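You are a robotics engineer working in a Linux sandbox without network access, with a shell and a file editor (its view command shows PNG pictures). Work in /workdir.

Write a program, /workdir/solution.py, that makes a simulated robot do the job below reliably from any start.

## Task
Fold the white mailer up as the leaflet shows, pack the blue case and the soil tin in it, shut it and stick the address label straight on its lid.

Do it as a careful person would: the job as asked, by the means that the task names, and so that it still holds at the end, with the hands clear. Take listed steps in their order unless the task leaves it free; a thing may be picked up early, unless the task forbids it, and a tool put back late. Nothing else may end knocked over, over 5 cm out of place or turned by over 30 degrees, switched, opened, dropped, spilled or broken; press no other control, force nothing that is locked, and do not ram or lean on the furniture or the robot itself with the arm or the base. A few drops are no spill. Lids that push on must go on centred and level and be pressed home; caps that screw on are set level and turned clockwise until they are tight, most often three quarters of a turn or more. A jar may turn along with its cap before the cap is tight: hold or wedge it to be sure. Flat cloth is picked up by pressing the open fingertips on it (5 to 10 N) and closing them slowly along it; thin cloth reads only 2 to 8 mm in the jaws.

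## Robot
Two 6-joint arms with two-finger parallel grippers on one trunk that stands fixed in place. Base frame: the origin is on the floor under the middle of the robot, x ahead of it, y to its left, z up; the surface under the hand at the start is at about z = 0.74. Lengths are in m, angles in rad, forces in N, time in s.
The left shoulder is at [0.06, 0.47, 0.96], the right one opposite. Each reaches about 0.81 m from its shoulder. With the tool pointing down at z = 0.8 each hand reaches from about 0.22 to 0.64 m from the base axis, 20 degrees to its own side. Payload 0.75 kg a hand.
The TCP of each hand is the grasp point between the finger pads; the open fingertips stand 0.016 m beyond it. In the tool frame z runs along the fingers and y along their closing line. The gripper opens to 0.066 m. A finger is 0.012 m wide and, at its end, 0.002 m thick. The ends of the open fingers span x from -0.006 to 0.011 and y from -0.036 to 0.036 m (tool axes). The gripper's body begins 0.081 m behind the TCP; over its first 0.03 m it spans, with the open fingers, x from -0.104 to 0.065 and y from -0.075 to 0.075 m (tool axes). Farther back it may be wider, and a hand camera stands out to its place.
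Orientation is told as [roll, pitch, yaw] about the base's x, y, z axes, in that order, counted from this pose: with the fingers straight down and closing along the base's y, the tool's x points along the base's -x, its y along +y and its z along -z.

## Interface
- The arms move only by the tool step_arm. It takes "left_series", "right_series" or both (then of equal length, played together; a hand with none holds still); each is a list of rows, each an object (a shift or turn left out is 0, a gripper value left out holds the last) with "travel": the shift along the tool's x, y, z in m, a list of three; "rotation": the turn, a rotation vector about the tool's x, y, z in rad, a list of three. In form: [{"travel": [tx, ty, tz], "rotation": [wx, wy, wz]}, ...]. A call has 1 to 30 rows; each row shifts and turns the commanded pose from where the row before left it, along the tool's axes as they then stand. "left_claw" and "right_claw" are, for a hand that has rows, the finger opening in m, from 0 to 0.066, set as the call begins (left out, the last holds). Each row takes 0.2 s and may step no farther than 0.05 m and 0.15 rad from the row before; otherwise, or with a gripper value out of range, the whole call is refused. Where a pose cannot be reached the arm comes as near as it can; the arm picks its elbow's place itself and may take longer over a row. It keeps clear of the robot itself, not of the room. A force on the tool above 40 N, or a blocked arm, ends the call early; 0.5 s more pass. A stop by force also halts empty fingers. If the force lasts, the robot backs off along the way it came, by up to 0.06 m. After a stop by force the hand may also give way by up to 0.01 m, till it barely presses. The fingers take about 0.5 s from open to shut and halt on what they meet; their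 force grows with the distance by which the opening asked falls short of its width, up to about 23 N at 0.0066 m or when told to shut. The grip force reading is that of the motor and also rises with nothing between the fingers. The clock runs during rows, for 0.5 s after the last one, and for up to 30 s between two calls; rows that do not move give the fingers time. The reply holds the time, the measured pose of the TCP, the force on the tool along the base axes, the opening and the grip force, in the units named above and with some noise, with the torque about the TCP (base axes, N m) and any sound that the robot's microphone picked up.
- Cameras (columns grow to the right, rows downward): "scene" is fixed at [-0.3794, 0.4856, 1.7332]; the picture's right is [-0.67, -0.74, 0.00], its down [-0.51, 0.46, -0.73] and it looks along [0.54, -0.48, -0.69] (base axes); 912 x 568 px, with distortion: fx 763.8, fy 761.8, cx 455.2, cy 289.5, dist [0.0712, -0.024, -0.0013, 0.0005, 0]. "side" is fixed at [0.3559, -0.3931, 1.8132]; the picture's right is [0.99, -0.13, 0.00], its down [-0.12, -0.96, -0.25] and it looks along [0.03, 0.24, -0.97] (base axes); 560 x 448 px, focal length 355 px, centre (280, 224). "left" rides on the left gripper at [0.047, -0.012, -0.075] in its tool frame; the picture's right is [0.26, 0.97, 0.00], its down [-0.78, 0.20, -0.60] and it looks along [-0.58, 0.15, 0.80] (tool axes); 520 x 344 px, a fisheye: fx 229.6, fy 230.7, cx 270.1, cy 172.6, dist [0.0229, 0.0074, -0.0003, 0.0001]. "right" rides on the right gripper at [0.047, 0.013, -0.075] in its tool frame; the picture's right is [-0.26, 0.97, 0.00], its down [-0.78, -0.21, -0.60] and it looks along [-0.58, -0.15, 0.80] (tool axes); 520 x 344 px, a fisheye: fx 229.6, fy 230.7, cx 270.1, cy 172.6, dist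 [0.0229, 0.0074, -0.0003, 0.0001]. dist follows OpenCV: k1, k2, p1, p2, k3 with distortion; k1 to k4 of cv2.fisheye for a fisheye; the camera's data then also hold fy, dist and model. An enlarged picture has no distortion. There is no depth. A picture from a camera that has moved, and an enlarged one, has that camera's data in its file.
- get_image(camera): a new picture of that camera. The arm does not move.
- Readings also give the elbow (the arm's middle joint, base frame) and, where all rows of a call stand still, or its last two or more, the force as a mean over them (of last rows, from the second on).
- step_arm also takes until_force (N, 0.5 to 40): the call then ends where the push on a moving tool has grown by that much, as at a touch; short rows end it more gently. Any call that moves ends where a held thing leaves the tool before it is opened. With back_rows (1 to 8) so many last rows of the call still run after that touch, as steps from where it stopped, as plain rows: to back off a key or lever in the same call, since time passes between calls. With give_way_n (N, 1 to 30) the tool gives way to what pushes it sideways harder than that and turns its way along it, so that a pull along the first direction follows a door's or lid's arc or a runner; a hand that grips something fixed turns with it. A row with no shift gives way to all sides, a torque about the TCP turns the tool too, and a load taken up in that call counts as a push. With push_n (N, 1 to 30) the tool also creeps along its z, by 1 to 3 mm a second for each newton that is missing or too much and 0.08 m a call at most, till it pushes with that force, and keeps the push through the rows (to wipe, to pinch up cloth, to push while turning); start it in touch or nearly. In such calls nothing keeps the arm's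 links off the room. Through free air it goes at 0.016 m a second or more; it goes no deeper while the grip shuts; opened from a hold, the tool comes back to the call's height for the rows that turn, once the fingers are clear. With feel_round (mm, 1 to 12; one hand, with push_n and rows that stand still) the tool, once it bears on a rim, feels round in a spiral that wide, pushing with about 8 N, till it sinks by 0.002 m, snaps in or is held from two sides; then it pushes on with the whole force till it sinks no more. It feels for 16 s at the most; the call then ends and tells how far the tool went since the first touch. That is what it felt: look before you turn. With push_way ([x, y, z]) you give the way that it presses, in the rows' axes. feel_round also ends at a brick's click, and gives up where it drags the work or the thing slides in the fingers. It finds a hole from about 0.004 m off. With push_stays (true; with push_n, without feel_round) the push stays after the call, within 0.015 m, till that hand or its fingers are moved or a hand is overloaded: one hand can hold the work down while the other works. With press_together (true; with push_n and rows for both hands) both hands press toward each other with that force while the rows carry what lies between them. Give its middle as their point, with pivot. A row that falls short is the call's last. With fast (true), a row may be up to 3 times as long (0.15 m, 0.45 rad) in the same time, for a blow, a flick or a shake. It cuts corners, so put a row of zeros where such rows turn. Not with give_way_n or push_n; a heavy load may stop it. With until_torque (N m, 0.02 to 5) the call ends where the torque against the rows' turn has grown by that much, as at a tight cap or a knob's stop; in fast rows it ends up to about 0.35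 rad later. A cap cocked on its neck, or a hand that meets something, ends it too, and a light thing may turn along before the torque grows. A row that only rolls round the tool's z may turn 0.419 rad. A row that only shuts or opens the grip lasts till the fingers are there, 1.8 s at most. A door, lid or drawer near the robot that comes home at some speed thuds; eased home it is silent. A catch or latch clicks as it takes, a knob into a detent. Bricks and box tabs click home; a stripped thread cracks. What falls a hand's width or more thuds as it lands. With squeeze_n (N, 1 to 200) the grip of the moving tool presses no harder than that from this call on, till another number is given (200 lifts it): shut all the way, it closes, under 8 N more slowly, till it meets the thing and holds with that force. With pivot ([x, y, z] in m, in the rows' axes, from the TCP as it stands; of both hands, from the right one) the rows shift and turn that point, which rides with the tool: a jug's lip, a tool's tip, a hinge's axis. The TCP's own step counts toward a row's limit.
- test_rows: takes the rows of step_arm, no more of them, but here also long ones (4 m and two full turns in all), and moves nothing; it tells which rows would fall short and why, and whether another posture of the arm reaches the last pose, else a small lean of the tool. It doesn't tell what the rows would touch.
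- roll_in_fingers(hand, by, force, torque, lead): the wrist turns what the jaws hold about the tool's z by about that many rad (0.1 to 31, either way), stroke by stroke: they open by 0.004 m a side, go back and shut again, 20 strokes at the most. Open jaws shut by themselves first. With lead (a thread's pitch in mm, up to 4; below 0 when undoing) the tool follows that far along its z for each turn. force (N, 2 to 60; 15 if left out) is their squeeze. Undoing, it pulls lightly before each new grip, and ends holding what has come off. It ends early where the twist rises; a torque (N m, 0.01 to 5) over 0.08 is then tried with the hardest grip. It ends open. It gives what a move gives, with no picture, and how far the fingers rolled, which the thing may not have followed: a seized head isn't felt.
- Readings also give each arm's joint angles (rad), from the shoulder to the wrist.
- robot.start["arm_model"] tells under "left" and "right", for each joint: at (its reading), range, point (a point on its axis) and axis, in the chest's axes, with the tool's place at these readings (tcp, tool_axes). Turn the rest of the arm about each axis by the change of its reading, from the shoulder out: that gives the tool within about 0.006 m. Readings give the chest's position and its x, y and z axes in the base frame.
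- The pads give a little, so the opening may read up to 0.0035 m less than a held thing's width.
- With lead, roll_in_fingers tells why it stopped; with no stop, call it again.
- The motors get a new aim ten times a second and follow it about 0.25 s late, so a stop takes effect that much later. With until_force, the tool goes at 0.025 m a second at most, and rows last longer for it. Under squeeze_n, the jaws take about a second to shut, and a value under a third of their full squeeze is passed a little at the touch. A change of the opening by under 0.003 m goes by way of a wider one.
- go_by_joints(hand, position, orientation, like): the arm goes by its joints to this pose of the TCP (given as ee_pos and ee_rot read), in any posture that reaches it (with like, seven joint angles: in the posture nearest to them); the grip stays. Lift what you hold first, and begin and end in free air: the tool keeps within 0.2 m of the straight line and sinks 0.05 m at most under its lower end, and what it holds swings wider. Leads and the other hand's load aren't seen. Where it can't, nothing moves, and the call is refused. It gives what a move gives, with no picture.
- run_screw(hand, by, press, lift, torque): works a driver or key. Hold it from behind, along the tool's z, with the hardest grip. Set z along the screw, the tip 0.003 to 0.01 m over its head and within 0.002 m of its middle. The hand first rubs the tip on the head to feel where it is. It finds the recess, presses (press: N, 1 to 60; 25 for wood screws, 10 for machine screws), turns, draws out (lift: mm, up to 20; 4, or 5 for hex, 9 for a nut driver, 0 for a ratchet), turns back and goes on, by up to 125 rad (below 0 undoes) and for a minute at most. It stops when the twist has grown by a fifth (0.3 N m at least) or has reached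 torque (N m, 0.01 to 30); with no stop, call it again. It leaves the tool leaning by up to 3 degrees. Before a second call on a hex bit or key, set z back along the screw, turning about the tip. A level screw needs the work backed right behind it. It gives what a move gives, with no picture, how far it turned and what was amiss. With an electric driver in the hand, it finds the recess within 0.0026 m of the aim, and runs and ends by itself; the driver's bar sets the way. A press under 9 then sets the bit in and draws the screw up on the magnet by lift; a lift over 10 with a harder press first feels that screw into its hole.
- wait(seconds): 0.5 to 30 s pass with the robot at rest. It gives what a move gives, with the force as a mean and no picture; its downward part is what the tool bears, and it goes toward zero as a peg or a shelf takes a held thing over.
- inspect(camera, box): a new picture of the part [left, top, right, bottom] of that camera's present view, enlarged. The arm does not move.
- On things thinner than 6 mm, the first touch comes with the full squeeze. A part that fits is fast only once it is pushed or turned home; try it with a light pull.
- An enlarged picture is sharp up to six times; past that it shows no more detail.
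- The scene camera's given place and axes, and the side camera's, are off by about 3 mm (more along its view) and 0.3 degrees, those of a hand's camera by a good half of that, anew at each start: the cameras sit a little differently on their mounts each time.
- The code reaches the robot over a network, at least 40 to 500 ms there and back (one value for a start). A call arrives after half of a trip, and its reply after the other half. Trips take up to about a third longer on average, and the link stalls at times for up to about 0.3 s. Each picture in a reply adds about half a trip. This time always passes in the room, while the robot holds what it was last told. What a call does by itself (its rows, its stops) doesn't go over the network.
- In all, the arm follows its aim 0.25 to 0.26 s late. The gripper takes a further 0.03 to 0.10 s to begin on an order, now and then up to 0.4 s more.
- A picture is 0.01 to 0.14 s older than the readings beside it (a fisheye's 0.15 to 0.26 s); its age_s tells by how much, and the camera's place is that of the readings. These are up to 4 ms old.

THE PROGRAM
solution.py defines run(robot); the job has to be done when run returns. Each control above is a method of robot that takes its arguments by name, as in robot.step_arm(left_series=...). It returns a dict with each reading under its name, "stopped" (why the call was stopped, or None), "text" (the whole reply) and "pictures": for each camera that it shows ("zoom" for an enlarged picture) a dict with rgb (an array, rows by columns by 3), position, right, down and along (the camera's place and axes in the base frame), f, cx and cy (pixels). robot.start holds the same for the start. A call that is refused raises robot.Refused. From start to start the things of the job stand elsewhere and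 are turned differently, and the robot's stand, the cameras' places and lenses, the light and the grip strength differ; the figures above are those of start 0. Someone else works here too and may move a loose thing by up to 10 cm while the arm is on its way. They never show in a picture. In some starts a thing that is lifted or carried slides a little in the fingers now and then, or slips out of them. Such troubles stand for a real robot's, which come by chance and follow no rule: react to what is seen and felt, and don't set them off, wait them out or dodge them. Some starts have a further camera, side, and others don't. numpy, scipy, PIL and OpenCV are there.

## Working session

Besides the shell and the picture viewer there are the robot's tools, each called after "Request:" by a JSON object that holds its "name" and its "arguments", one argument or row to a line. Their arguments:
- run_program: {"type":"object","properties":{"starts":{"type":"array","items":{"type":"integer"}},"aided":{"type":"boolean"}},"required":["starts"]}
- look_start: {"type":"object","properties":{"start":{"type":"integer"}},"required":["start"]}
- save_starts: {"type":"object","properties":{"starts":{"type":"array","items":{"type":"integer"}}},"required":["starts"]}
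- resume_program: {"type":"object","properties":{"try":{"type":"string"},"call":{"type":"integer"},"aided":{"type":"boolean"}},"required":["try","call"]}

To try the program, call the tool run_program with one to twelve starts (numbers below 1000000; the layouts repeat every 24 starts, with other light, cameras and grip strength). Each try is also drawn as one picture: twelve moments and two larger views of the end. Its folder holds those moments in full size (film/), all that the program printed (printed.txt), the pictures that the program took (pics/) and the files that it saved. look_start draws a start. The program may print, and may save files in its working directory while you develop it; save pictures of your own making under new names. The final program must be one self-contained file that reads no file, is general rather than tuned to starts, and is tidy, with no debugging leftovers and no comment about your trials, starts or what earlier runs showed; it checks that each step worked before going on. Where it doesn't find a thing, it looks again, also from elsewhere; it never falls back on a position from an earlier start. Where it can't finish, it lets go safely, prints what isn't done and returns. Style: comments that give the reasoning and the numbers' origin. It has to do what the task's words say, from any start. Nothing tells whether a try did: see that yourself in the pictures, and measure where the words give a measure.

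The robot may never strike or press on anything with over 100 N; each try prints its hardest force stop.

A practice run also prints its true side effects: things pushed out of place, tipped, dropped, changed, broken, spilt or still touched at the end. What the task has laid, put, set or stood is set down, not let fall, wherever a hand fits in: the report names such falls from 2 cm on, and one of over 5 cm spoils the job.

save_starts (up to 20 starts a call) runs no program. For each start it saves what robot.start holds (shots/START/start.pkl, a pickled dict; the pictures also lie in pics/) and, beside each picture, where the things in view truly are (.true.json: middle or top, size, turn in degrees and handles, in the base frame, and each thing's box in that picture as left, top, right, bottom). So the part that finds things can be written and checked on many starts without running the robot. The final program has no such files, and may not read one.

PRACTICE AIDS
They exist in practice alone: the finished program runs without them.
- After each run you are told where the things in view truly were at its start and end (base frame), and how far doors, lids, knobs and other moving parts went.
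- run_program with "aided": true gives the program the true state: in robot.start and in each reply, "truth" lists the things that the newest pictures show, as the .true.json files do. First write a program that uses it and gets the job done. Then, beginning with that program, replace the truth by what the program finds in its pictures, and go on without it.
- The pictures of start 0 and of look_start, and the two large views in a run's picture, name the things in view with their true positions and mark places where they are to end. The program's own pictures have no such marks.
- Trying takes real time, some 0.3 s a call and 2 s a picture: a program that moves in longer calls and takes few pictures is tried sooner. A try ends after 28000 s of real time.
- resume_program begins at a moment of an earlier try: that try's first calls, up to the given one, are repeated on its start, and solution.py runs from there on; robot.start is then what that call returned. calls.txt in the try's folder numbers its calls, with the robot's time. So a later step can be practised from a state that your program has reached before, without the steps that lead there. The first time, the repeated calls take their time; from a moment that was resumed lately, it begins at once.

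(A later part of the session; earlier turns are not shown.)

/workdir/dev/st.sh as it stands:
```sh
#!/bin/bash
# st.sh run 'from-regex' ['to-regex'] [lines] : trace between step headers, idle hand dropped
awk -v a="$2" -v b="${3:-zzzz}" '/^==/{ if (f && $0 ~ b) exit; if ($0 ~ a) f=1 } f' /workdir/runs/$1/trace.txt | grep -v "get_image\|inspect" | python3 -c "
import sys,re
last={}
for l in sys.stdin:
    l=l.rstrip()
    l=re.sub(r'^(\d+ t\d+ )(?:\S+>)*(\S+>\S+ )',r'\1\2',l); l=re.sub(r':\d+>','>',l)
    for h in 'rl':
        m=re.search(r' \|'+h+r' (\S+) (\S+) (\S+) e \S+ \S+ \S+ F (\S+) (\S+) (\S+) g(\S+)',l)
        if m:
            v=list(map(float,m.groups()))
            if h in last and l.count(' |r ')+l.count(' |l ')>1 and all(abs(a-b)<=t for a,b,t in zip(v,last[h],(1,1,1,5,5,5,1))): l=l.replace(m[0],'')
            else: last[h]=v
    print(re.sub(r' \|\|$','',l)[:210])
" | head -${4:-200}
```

```bash
cd /workdir; dev/st.sh 086_start12 '== 41 ' '== 170' 90 | cut -c1-200; dev/st.sh 086_start12 '== 205 ' 'zzz' 70 | cut -c1-200
```

```text
== 41 t80 lift the right back ear
42 t98 approach>fly:943 |r 1 256 63 e 1 0 -2 F -1 1 2 g20.3
43 t101 approach>fly:943 |l -3 -85 65 e -3 2 0 F 5 -2 1 g20.3
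   LOOK 405 -30 160 err [-0.8 -0.  -0.1] agree 346/359 cpu 0.3
47 t104 approach>arrive:909 |r -1 255 66 e -1 -2 1 F 0 0 -3 g20.3 |l 3 -87 61 e 3 -1 -4 F -5 2 -1 g20.3
48 t105 approach>arrive:913 |l 0 -86 66 e 0 1 1 F -1 0 -1 g20.3
49 t107 drag>press:1068 |r -1 258 12 e -1 1 -1 F 0 -1 1 g20.3 |l -2 -86 14 e -2 0 1 F 0 0 1 g20.3
50 t108 drag>press:1069 |r 2 259 3 e 2 3 -2 F 4 11 16 g20.3 |l 1 -88 4 e 1 -2 0 F 3 -3 18 g20.3
51 t110 drag>press:1073 |r 2 259 3 e 2 3 0 F 5 13 25 g20.3
52 t115 slide>drag:1895 |r -171 190 2 e -6 4 -1 F 6 5 9 g21.0 |l 55 -78 5 e 1 0 1 F -4 -1 8 g20.3 || box 410 -20 -169
   LOOK 409 -23 -169 err [-0.5 -0.8 -0.2] agree 222/236 cpu 0.3
56 t119 slide>drag:1905 |r -65 254 2 e -4 9 -1 F 7 2 9 g20.6 |l 17 -88 5 e 0 -1 0 F -4 2 8 g20.3 || box 412 -19 -167
   LOOK 410 -22 -167 err [-0.6 -0.9 -0.3] agree 224/234 cpu 0.4
60 t122 slide>drag:1905 |r -68 253 2 e -2 11 -1 F 7 1 8 g20.6 |l 20 -89 5 e -1 -1 1 F -5 2 9 g20.6 || box 412 -19 -164
   LOOK 410 -22 -164 err [-0.6 -0.9 -0.3] agree 226/235 cpu 0.3
64 t126 slide>drag:1905 |r -73 253 2 e -2 13 -1 F 7 1 7 g20.6 |l 22 -89 5 e -1 -1 1 F -4 3 8 g20.6 || box 413 -18 -161
65 t128 slide>drag:1906 |r -73 252 61 e 0 -1 -1 F -1 0 -2 g20.3 |l 25 -87 66 e 4 2 1 F 0 0 -2 g20.3
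   LOOK 410 -21 -161 err [-0.7 -1.1 -0.3] agree 298/309 cpu 0.3
69 t131 approach>fly:943 |r 1 256 62 e 1 0 -3 F -3 -1 0 g20.3
70 t133 approach>fly:943 |l 0 -87 66 e 0 0 1 F 2 -3 -1 g20.3
   LOOK 409 -21 -161 err [-0.9 -1.2 -0.3] agree 276/287 cpu 0.3
74 t136 approach>arrive:909 |r 0 257 65 e 0 1 0 F 0 -1 -2 g20.3
75 t137 drag>press:1068 |r 0 256 15 e 0 0 2 F -1 0 1 g20.3 |l 0 -85 14 e 0 1 1 F 0 1 1 g20.3
76 t139 drag>press:1069 |r 4 259 2 e 4 2 -3 F 7 3 10 g19.9 |l 2 -89 5 e 2 -3 0 F 3 -7 20 g20.3
77 t140 drag>press:1073 |r 2 259 2 e 2 3 0 F 7 2 12 g19.9
78 t143 slide>drag:1895 |r -68 168 3 e -1 -4 0 F 5 4 7 g20.6 |l -3 -167 5 e -2 -3 0 F 0 5 8 g20.3 || box 406 56 -152
   LOOK 405 54 -152 err [-0.1 -0.9 -0.2] agree 246/264 cpu 0.4
82 t146 slide>drag:1905 |r -13 238 3 e -2 -3 1 F 5 3 6 g20.6 |l 2 -104 5 e -5 -2 0 F -2 6 8 g20.3 || box 404 63 -151
   LOOK 402 60 -151 err [-0.6 -1.3 -0.3] agree 251/273 cpu 0.4
86 t150 slide>drag:1906 |r -10 242 63 e -2 -2 1 F -2 1 -1 g20.3 |l 1 -96 65 e 1 2 0 F 0 0 -3 g20.3
   LOOK 401 60 -150 err [-0.7 -1.4 -0.3] agree 338/366 cpu 0.4
90 t154 approach>fly:943 |r -3 259 64 e 0 2 -1 F -5 0 -1 g20.3
91 t157 approach>fly:943 |l -141 5 65 e 0 0 1 F 3 -4 1 g20.3
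   LOOK 401 60 -150 err [-1.1 -1.2 -0.2] agree 300/315 cpu 0.3
95 t159 approach>arrive:909 |r -3 257 66 e -1 0 1 F 0 0 -1 g20.3
96 t161 approach>arrive:913 |l -140 5 65 e 0 0 0 F -3 3 -2 g20.3
97 t162 approach>arrive:913 |r -4 258 67 e -2 1 2 F 3 0 0 g20.3
98 t163 drag>press:1068 |r -4 257 17 e -1 0 4 F -1 0 1 g20.3 |l -141 5 12 e 0 0 -1 F 0 0 0 g20.3
99 t165 drag>press:1069 |r 2 258 2 e 5 1 -3 F 4 2 12 g20.3 |l -140 3 4 e 0 -2 -1 F 1 -5 18 g20.3
100 t166 drag>press:1073 |r 1 258 2 e 3 1 0 F 13 2 16 g19.9
101 t168 slide>drag:1895 |r -27 251 3 e -1 0 0 F 8 0 6 g20.6 |l -119 -24 5 e -4 -3 0 F -5 4 9 g19.9 || box 387 58 -142
   LOOK 384 55 -142 err [-1.4 -1.4 -0.3] agree 249/269 cpu 0.3
105 t171 slide>drag:1905 |r -6 258 3 e -2 -1 1 F 7 -3 6 g20.6 |l -134 -4 5 e -6 -3 0 F -5 5 8 g19.9 || box 384 56 -140
   LOOK 382 53 -140 err [-1.3 -1.5 -0.4] agree 244/262 cpu 0.4
109 t175 slide>drag:1906 |r -4 258 63 e 0 0 0 F 0 -1 -1 g20.3 |l -135 -1 63 e 3 0 -2 F 0 0 -1 g20.3
   LOOK 381 52 -140 err [-1.2 -1.4 -0.1] agree 322/345 cpu 0.4
113 t180 approach>fly:943 |r 137 -4 66 e -1 -1 1 F -3 -1 -1 g20.3
114 t182 approach>fly:943 |l 4 -88 63 e -1 1 -2 F -1 3 -1 g20.3
   LOOK 382 54 -140 err [-0.3  0.4 -0.1] agree 343/360 cpu 0.4
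118 t185 approach>arrive:909 |r 136 -6 69 e -2 -3 4 F 3 1 0 g20.3 |l 5 -90 65 e 0 -1 0 F 0 4 -1 g20.3
119 t186 approach>arrive:913 |r 138 -3 65 e 0 0 0 F 0 0 1 g20.3
120 t188 approach>arrive:913 |l 5 -89 63 e 0 0 -2 F 0 -2 1 g20.3
121 t189 drag>press:1068 |r 138 -3 13 e -1 0 1 F 0 0 1 g20.3 |l 5 -88 13 e 0 1 0 F 0 1 1 g20.3
122 t190 drag>press:1069 |r 143 -1 3 e 4 2 -2 F 5 3 17 g20.3 |l 5 -92 4 e 0 -3 0 F -1 -6 22 g20.3
123 t192 drag>press:1073 |r 143 -1 3 e 4 3 0 F 12 7 22 g20.3
124 t195 slide>drag:1895 |r 164 50 4 e 1 1 0 F -3 -6 7 g20.6 |l 71 -75 5 e 4 2 1 F -4 -5 13 g20.6 || box 374 30 -128
   LOOK 372 28 -128 err [-0.4  0.4 -0.3] agree 269/283 cpu 0.4
128 t199 slide>drag:1905 |r 149 12 4 e 2 0 0 F -5 -4 7 g20.6 |l 43 -103 5 e 2 1 1 F -4 -1 11 g20.6 || box 372 27 -126
   >> left hand out of reach, approached as far as the arm can: row 4 (row 4: the arm would meet the robot's body; short by 0.004 m and 0.0 rad)
129 t200 drag>take_aim:951 |l 43 -103 5 e 2 1 1 F -7 -2 12 g20.6
130 t201 drag>take_aim:951 |l 42 -103 5 e 0 0 0 F 0 -1 3 g20.6
131 t202 slide>drag:1906 |r 149 12 64 e 0 0 0 F 0 0 -1 g20.3 |l 42 -103 66 e 0 0 1 F 0 1 -2 g20.3
   LOOK 370 25 -126 err [-0.6  0.1 -0.3] agree 319/336 cpu 0.3
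135 t206 approach>fly:943 |r 138 -2 65 e 0 2 1 F 3 0 1 g20.3
136 t207 approach>fly:943 |l 5 -90 65 e 0 -1 0 F -1 -2 1 g20.3
   LOOK 370 25 -126 err [-0.7  0.  -0.3] agree 326/344 cpu 0.3
140 t210 approach>arrive:909 |l 5 -89 65 e 1 0 0 F -1 -3 1 g20.3
141 t211 drag>press:1068 |r 140 -3 13 e 2 0 0 F -1 0 1 g20.3 |l 5 -88 14 e 0 1 1 F 1 0 1 g20.3
142 t213 drag>press:1069 |r 142 -3 3 e 4 0 -2 F 10 2 18 g20.3 |l 3 -91 5 e -2 -2 0 F -4 -10 18 g20.3
143 t214 drag>press:1073 |l 3 -91 5 e -2 -2 0 F -5 -10 18 g20.3
144 t216 slide>drag:1895 |r 159 -1 3 e 5 1 0 F -4 -1 10 g20.3 |l 34 -105 5 e 4 -4 1 F -2 4 5 g20.6 || box 355 20 -121
   LOOK 353 19 -121 err [-0.4  1.  -0.3] agree 272/285 cpu 0.4
148 t220 slide>drag:1906 |r 144 -2 65 e 0 1 1 F 1 -1 -1 g20.3 |l 15 -99 67 e 3 -2 1 F -1 0 -2 g20.3 || box 353 19 -121
   LOOK 352 18 -121 err [-0.5  0.5 -0.3] agree 318/341 cpu 0.3
152 t223 approach>fly:943 |r 136 -3 66 e -2 0 1 F 2 1 1 g20.3
153 t225 approach>fly:943 |l 4 -89 65 e -1 0 0 F -1 -2 0 g20.3
   LOOK 352 17 -121 err [-0.6  0.2 -0.2] agree 322/342 cpu 0.4
157 t227 approach>arrive:909 |r 139 -3 64 e 1 0 -1 F -1 -1 1 g20.3
158 t229 approach>arrive:913 |r 138 -3 67 e 0 0 2 F 0 0 -2 g20.3
159 t230 approach>arrive:913 |r 138 -4 67 e -1 0 2 F 2 0 1 g20.3
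160 t231 drag>press:1068 |r 140 -3 13 e 2 1 0 F 0 -1 2 g20.3 |l 4 -89 13 e -1 0 0 F 0 0 1 g20.3
161 t233 drag>press:1069 |r 144 -2 3 e 6 1 -2 F 13 2 22 g20.3 |l 3 -92 5 e -1 -3 0 F -6 -9 21 g20.3
162 t234 drag>press:1073 |l 3 -92 5 e -2 -3 0 F -6 -9 21 g20.3
   SETBACK the left hand cannot reach
163 t235 back_off>let_go:1357 |r 144 -4 3 e 0 -2 1 F 4 -2 8 g33.6
164 t237 back_off>let_go:1358 |r 157 7 56 e 0 1 0 F -3 0 -1 g34.3
165 t238 back_off>let_go:1357 |l 6 -90 5 e 2 1 0 F 0 -2 3 g34.3
166 t240 back_off>let_go:1358 |l -10 -99 57 e -1 0 0 F 1 2 -2 g34.3
167 t244 back_off>fly:943 |r 328 169 191 e 1 -1 1 F -2 1 -1 g34.3
168 t248 back_off>fly:943 |l -277 -188 192 e -2 2 2 F 0 2 -1 g34.3
== 205 t318 lift the right back ear #4
206 t327 approach>fly:943 |r 139 -4 65 e 1 -1 0 F 3 0 0 g19.9
207 t331 approach>fly:943 |l 5 -91 64 e 0 -2 -1 F -1 -2 0 g20.6
   LOOK 357 15 -120 err [-1.   0.2 -0.2] agree 324/345 cpu 0.3
211 t334 approach>arrive:909 |l 5 -90 64 e 0 -1 -1 F -1 -2 1 g20.6
212 t335 drag>press:1068 |r 140 -4 13 e 2 0 0 F -1 0 1 g19.9 |l 4 -92 12 e -1 -3 -1 F 1 0 2 g20.6
213 t337 drag>press:1069 |r 144 -3 3 e 6 0 -2 F 8 0 16 g19.9 |l 3 -94 5 e -2 -5 0 F -7 -13 22 g20.6
214 t338 drag>press:1073 |l 3 -94 5 e -2 -5 0 F -7 -12 23 g20.6
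215 t340 slide>drag:1895 |r 148 -4 3 e 3 2 0 F -4 3 8 g19.9 |l 8 -92 5 e -5 1 0 F -10 -4 18 g20.6 || box 358 12 -121
   LOOK 356 11 -121 err [-0.7  1.2 -0.2] agree 282/297 cpu 0.4
219 t343 slide>drag:1905 |l 7 -93 5 e -8 5 0 F -8 -2 15 g20.6 || box 357 10 -121
   >> left hand out of reach, approached as far as the arm can: row 1 (row 1: the arm would meet the robot's body; short by 0.008 m and 0.017 rad)
220 t344 drag>take_aim:951 |l 7 -93 5 e -8 5 0 F -9 -3 16 g20.6
221 t345 drag>take_aim:951 |l 7 -93 5 e 0 0 0 F -2 0 6 g20.6
222 t346 slide>drag:1906 |r 146 -3 64 e -1 1 0 F 0 0 -2 g19.9 |l 8 -93 65 e 0 0 0 F 0 0 -1 g20.6
   LOOK 355 8 -121 err [-0.9  0.3 -0.2] agree 326/348 cpu 0.4
226 t350 approach>fly:943 |r 138 -2 64 e 0 1 0 F 3 -1 1 g19.9
227 t352 approach>fly:943 |l 7 -92 64 e 2 -3 -1 F -1 -2 0 g20.6
   LOOK 355 8 -121 err [-0.8  0.2 -0.2] agree 324/344 cpu 0.4
231 t354 approach>arrive:909 |r 137 -2 65 e -1 1 0 F -3 0 -2 g19.9 |l 6 -90 64 e 1 -1 0 F -2 -2 0 g20.6
232 t356 approach>arrive:913 |l 6 -88 66 e 1 1 1 F 0 0 -1 g20.6
233 t357 approach>arrive:913 |l 5 -91 64 e 0 -2 -1 F 1 0 1 g20.6
234 t358 drag>press:1068 |r 140 -3 14 e 2 1 1 F -1 -1 0 g19.9 |l 5 -90 12 e 0 -1 -1 F 1 0 1 g20.6
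235 t360 drag>press:1069 |r 141 -2 3 e 3 1 -2 F 7 1 15 g19.9 |l 2 -92 5 e -2 -4 0 F -4 -5 22 g20.3
236 t361 drag>press:1073 |l 2 -92 5 e -2 -4 0 F -3 -5 21 g20.3
   SETBACK the left hand cannot reach
237 t362 back_off>let_go:1357 |r 139 0 4 e -2 2 1 F 3 -1 4 g34.3
238 t364 back_off>let_go:1358 |r 154 6 55 e 0 0 -1 F -3 1 -1 g33.9
239 t365 back_off>let_go:1357 |l 4 -93 5 e 1 -1 0 F 1 0 7 g33.9 || box 359 9 -121
240 t367 back_off>let_go:1358 |l -11 -101 58 e 0 -1 0 F 2 2 -1 g34.3
241 t371 back_off>fly:943 |r 320 163 191 e 0 0 1 F -1 2 0 g33.9
242 t375 back_off>fly:943 |l -279 -199 191 e 1 -1 1 F 1 2 0 g34.3
   LOOK 357 7 -121 unsure err [-0.1 -0.2 -0.3] rBE=-0(0) agree 370/394 cpu 1.1
245 t381 review>fly:943 |r 180 109 179 e 1 0 -1 F 3 -1 0 g66.1
246 t384 review>fly:943 |l -179 -110 179 e 0 -1 -1 F -1 -3 0 g66.1
   LOOK 357 7 -121 err [-0.4 -0.5 -0.4] rBE=0(0) agree 762/828 cpu 0.8
== 250 t384 lift the right back ear #5
END calls 250 t 384 pics 113
```

```bash
cd /workdir; grep -n '^==' runs/086_start2/trace.txt | tail -12; grep -n -B12 -A14 "other arm" runs/086_start2/trace.txt | grep -v "get_image\|inspect" | cut -c1-230 | head -70; sed -n 1,24p src/p6*.py; sed -n '/^def side_grip/,$p' src/p6*.py; cat src/p1*.py | sed -n 1,140p
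```

```text
175:== 144 t298 fold the left back ear
202:== 167 t338 lift the front wall
219:== 180 t363 fold the front wall
247:== 204 t421 fold the left front ear
263:== 217 t453 slid to 330 -101 -90 cpu 5
290:== 240 t502 fold the right front ear
314:== 260 t544 roll one side wall
330:== 273 t577 slid to 338 -140 -90 cpu 7
400:== 332 t683 roll the other side wall
436:== 357 t741 roll the other side wall #2
449:== 365 t757 roll the other side wall #3
466:== 377 t794 roll the other side wall #4
399-   LOOK 335 -153 -89 err [-1.6 -0.5  0.4] BW=83(83) rO=-1(0?) lO=88(90) agree 240/269 cpu 1.0
400-== 332 t683 roll the other side wall
401-333 t691 slide:1910>approach:1026>fly:943 |r -88 -16 98 e 1 2 0 F 3 0 1 g27.9 ||
404-   LOOK 336 -153 -89 err [-0.5 -0.6  0.1] agree 119/139 cpu 0.2
405-336 t694 slide:1910>approach:1030>arrive:909 |r -89 -17 98 e 1 1 0 F 7 0 1 g27.9 ||
406-337 t696 carry:1882>grasp:1082>arrive:909 |r -89 -19 38 e 0 -1 0 F 0 2 1 g27.9 ||
407-338 t697 slide:1911>carry:1882>grasp:1083 |r -91 -18 38 e -1 0 0 F 3 -2 1 g8.4 || box 334 -152 -90
408-339 t699 slide:1911>carry:1883>arrive:909 |r -116 5 39 e 66 -63 0 F 3 -2 0 g8.4 || box 357 -126 -90 tilt1
409:   >> right hand out of reach, approached as far as the arm can: row 4 (row 4: the arm would meet the other arm; short by 0.008 m and 0.0 rad)
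410--- REFUSED go_by_joints ['make_room:1933', 'slide:1911', 'carry:1883', 'arrive:909', 'take_aim:951'] it found no way there; nothing moved
411--- REFUSED go_by_joints ['make_room:1933', 'slide:1911', 'carry:1883', 'arrive:909', 'take_aim:951'] it found no way there; nothing moved
412:   SETBACK right hand out of reach, approached as far as the arm can: row 4 (row 4: the arm would meet the other arm; short by 0.008 m and 0.0 rad)
413-340 t702 back_off:2042>let_go:1357 |r -117 6 40 e -1 1 1 F 2 -2 0 g22.4 ||
414-341 t703 back_off:2042>let_go:1358 |r -117 6 40 e -1 15 -52 F 3 -3 1 g22.4 ||
415:   >> right hand out of reach, approached as far as the arm can: row 1 (row 1: the arm would meet the other arm; short by 0.022 m and 0.017 rad)
416--- REFUSED go_by_joints ['back_off:2042', 'let_go:1358', 'take_aim:951'] it found no way there; nothing moved
417--- REFUSED go_by_joints ['back_off:2042', 'let_go:1358', 'take_aim:951'] it found no way there; nothing moved
418-342 t712 back_off:2046>fly:943 |r 198 -4 188 e 2 4 -2 F -1 0 2 g22.4 || box 369 -152 -92
419-343 t713 back_off:2046>fly:945>take_aim:951 |r 199 -7 186 e 3 2 -4 F -1 2 -1 g22.4 ||
420-344 t720 back_off:2046>fly:943 |l -503 0 194 e 1 1 4 F 1 2 0 g65.8 ||
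421-345 t721 back_off:2046>fly:945>take_aim:951 |l -503 0 193 e 0 1 3 F 1 1 0 g65.8 ||
428-   LOOK 372 -152 -92 unsure err [-0.7  0.6  0.1] rO=-1(0) lO=88(90?) agree 536/640 cpu 7.2
429-352 t736 review:2057>fly:943 |r 209 8 181 e -1 2 1 F 0 -3 0 g65.9 ||
430-353 t741 review:2057>fly:943 |l -209 -6 181 e 0 0 1 F -4 -3 -1 g65.8 ||
435-   LOOK 372 -151 -92 err [-1.3  0.8  0.5] rO=-1(0?) lO=88(90) agree 470/577 cpu 1.0
436-== 357 t741 roll the other side wall #2
437-358 t750 slide:1910>approach:1026>fly:943 |r -49 2 113 e 40 20 15 F 2 -1 0 g28.0 ||
438:   >> right hand out of reach, approached as far as the arm can: row 12 (row 12: the arm would meet the other arm; short by 0.019 m and 0.087 rad)
439-359 t752 approach:1026>fly:943>take_aim:951 |r -50 2 113 e 0 0 0 F 2 -1 -1 g28.0 ||
440-360 t753 approach:1026>fly:943>take_aim:951 |l -209 -6 181 e -1 -1 0 F -2 -1 0 g65.8 ||
441:   SETBACK right hand out of reach, approached as far as the arm can: row 12 (row 12: the arm would meet the other arm; short by 0.019 m and 0.087 rad)
442-361 t755 back_off:2046>fly:943 |r -49 1 115 e -249 37 -75 F 0 0 -2 g28.0 ||
443:   >> right hand out of reach, approached as far as the arm can: row 1 (row 1: the arm would meet the other arm; short by 0.004 m and 0.0 rad)
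444-362 t756 back_off:2046>fly:943>take_aim:951 |r -50 2 116 e -1 1 1 F -2 1 0 g28.0 ||
445-363 t757 back_off:2046>fly:943>take_aim:951 |l -208 -6 181 e 0 0 0 F 0 0 -1 g65.8 ||
448-   LOOK 372 -152 -92 err [-0.6  0.2  0.4] rO=-1(0?) lO=89(90) agree 154/170 cpu 0.7
449-== 365 t757 roll the other side wall #3
450-366 t770 slide:1910>approach:1026>fly:943 |r 158 -14 182 e 248 4 84 F 2 -3 -1 g28.0 ||
451-367 t775 slide:1910>approach:1026>fly:943 |r -78 -14 104 e 11 4 6 F 3 -2 0 g28.0 ||
452:   >> right hand out of reach, approached as far as the arm can: row 20 (row 20: the arm would meet the other arm; short by 0.014 m and 0.122 rad)
453-368 t776 approach:1026>fly:943>take_aim:951 |r -79 -15 104 e 0 0 0 F 2 -2 0 g28.0 ||
454-369 t778 approach:1026>fly:943>take_aim:951 |l -209 -6 182 e 0 0 0 F 0 0 0 g65.8 ||
455:   SETBACK right hand out of reach, approached as far as the arm can: row 20 (row 20: the arm would meet the other arm; short by 0.014 m and 0.122 rad)
456-370 t779 back_off:2042>let_go:1357 |r -79 -15 104 e 0 0 0 F 1 0 1 g42.0 ||
457-371 t780 back_off:2042>let_go:1358 |r -78 -16 104 e 1 13 -54 F 1 -1 -1 g42.0 ||
458:   >> right hand out of reach, approached as far as the arm can: row 1 (row 1: the arm would meet the other arm; short by 0.023 m and 0.017 rad)
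459-372 t782 back_off:2042>let_go:1358>take_aim:951 |r -79 -15 104 e -1 0 1 F 0 -1 0 g42.0 ||
460-373 t783 back_off:2042>let_go:1358>take_aim:951 |l -209 -6 182 e 0 0 0 F 0 0 0 g65.8 ||
461-374 t790 back_off:2046>fly:943 |r 199 -36 191 e 0 1 1 F -1 2 -1 g42.0 ||
462-375 t794 back_off:2046>fly:943 |l -500 -57 192 e 0 0 2 F 1 3 0 g65.8 ||
465-   LOOK 372 -152 -92 err [-0.7  0.1  0.1] rO=-1(0) lO=88(90) agree 225/247 cpu 0.5
466-== 377 t794 roll the other side wall #4
467-END calls 377 t 794 pics 115 lI=99 lR=80 lO=90 lFE=90 lBE=90 FW=85 rI=7 BW=83 rBE=88 rFE=86


# ---------------------------------------------------------------------------------------------
# Folding the tray. Places are in the mailer's frame and follow from the blank's outline.
# ---------------------------------------------------------------------------------------------

# A flap that lies on the table: the place on its crease where it is worked, the way and the
# distance to its edge, the side for the gripper's bulky mount, and the way the hand may slant.
Flap = namedtuple("Flap", "name hinge out length bulk aside")
FRONT = {s: Flap("front", np.array([42 * s, -59, 1.5]), -Y, 58.3, s * X, s * X) for s in SIDES}
BACK_EAR = {s: Flap(("back ear", s), np.array([90 * s, 82, 1.5]), s * X, 56.3, Y, -Y) for s in SIDES}
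INNER = {s: Flap(("inner", s), np.array([158 * s, 0, 1.5]), s * X, 58.0, Y, -Y) for s in SIDES}


def lean(side, out=0, forward=0, closing=X, bulk=-Y):
    """Tool axes for fingers that point down, with the hand leaning out to its side and forward."""
    return turn(X, forward) @ turn(Y, side * out) @ tool(-Z, closing, bulk)


def on(rig, panel, point, angles=None):
    """A panel's frame at a point of it, as it stands or with some creases at other angles."""
    return rig.mailer.but(angles or {}).folds()[panel] @ Pose(point)


def side_grip(rig, s, forward=5):
    """Where a hand grips a rolled side wall to hold the tray."""
    return rig.hands[s].to(Pose((89.5 * s, -18, 38), lean(s, 0, forward)), claw=28)


def hold_side(rig, move):
    grasp(rig, move)
    rig.go(move.hand.to(push=-8 * Z), hold=1)


def let_go(rig, hand, gap=28, back=50):
    rig.go(hand.to(claw=gap, push=ZERO), hold=2, squeeze=200)
    rig.go(hand.to(rig.goal(hand).back(back)), step=20)


def open_sides(rig):
    return [s for s in SIDES if rig.mailer["outer", s] < 82]


def roll_first(rig, s):
    s = next((side for side in SIDES if rig.mailer["outer", side] > 25), s)     # a wall once begun is in the way
    raise_back(rig, -s)
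    try:
        roll(rig, s)
    except Setback:
        tip_back(rig, rig.hands[-s], -36)       # let go upright, it would fling the tray over
        raise
    let_go(rig, rig.hands[-s], back=60)
    rig.expect({"back": 84, ("back ear", -s): 86})


def roll_second(rig):
    s = open_sides(rig)[0]
    holder = side_grip(rig, -s)
    rig.approach(hover(holder, 45))
    hold_side(rig, holder)
    roll(rig, s)
    let_go(rig, holder.hand)
"""Fold the white mailer, pack the blue case and the soil tin, shut it and stick the label on.

Card springs back to about 0.55 of the angle it was folded to, so each flap is first prised off
the table and folded well past its place. The rolled side walls then lock the tray, the things go
in, the lid is creased and steered shut, and the label is laid on and wiped down. The cameras
measure the mailer before and after each step, and a step that did not take is done again.

Lengths are in mm, angles in degrees (joints in rad), forces in N. The room frame is the base
frame with z counted from the table top. The mailer's frame lies in the middle of its floor, with
X along its length and Y toward its lid. A side is +1 for right and -1 for left, both for the
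hands and for the mailer's two ends.
"""
import copy
import itertools
import re
from collections import Counter, namedtuple
from contextlib import suppress
from functools import partial

import cv2
import numpy as np
from scipy.ndimage import distance_transform_edt, map_coordinates, minimum_filter
from scipy.spatial import cKDTree
from scipy.spatial.transform import Rotation

X, Y, Z = np.eye(3)
ZERO = np.zeros(3)
TABLE = 740.0 * Z       # the table top in the base frame, from the task
SIDES = (1, -1)


class Setback(Exception):
    """A step went wrong in a way that another try may mend."""


class Stuck(Exception):
    """The job cannot go on."""


# ---------------------------------------------------------------------------------------------
# Geometry
# ---------------------------------------------------------------------------------------------

def unit(v):
    return v / np.linalg.norm(v, axis=-1, keepdims=True)


def wrap(angle, period=360):
    return (angle + period / 2) % period - period / 2


def turn(axis, angle):
    """Rotation matrices about a unit axis, for one angle or an array of them."""
    a = np.radians(angle)[..., None, None]
    K = np.array([[0, -axis[2], axis[1]], [axis[2], 0, -axis[0]], [-axis[1], axis[0], 0]])
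    return np.eye(3) + np.sin(a) * K + (1 - np.cos(a)) * (K @ K)


def rotvec(R):
    return Rotation.from_matrix(R).as_rotvec()


def rotation(w):
    return Rotation.from_rotvec(w).as_matrix()


def polar(u, v, angle):
    """The direction that lies `angle` from u toward v."""
    return u * np.cos(np.radians(angle)) + v * np.sin(np.radians(angle))


def sweep(first, last, step):
    """Even values after `first` up to `last`, no more than `step` apart."""
    return np.linspace(first, last, max(1, int(np.ceil(abs(last - first) / step))) + 1)[1:]


def grid(*axes):
    return np.stack(np.meshgrid(*axes, indexing="ij"), -1).reshape(-1, len(axes))


class Pose:
    """A place with axes, or an array of them. Calling it maps points out of its frame."""

    def __init__(self, p=ZERO, R=np.eye(3)):
        self.p, self.R = np.asarray(p, float), np.asarray(R, float)

    def __call__(self, points):
        points = np.asarray(points, float)
        return points @ np.swapaxes(self.R, -1, -2) + (self.p[..., None, :] if points.ndim > 1 else self.p)

    def __matmul__(self, other):
        return Pose(self.p + (self.R @ other.p[..., None])[..., 0], self.R @ other.R)

    def __add__(self, shift):
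        return Pose(self.p + shift, self.R)

    def __getitem__(self, index):
        return Pose(self.p[index], self.R[index])

    def inverse(self):
        return Pose(R=np.swapaxes(self.R, -1, -2)) @ Pose(-self.p)

    def back(self, distance):
        """Drawn back along its own z, which for a hand is along the fingers."""
        return self + -distance * self.R[..., 2]

    def line(self, other, step, swing):
        """Poses on the straight way to `other`, at most `step` mm and `swing` degrees apart."""
        shift, w = other.p - self.p, rotvec(self.R.T @ other.R)
        parts = sweep(0, 1, 1 / max(np.linalg.norm(shift) / step, np.degrees(np.linalg.norm(w)) / swing, 1))
        return [Pose(self.p + u * shift, self.R @ rotation(u * w)) for u in parts]


def stack(poses):
    return Pose([a.p for a in poses], [a.R for a in poses])


def flat(x, y, yaw):
    """Frames that lie on the table."""
    return Pose(np.stack([x, y, np.zeros_like(x)], -1), turn(Z, yaw))


def about(point, axis, angle):
    R = turn(axis, angle)
    return Pose(point - R @ point, R)


def twist(point, axis):
    """Velocity at the origin and spin of a unit turn about an axis through a point."""
    return np.concatenate([np.cross(point, axis), axis], -1)


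def tool(fingers, closing, bulk):
    """Tool axes from the fingers' direction, their closing line and the side of the bulky mount."""
    z = unit(np.asarray(fingers, float))
    y = unit(closing - z * (z @ closing))
    x = np.cross(y, z)
    return np.c_[x, y, z] if x @ bulk < 0 else np.c_[-x, -y, z]
```

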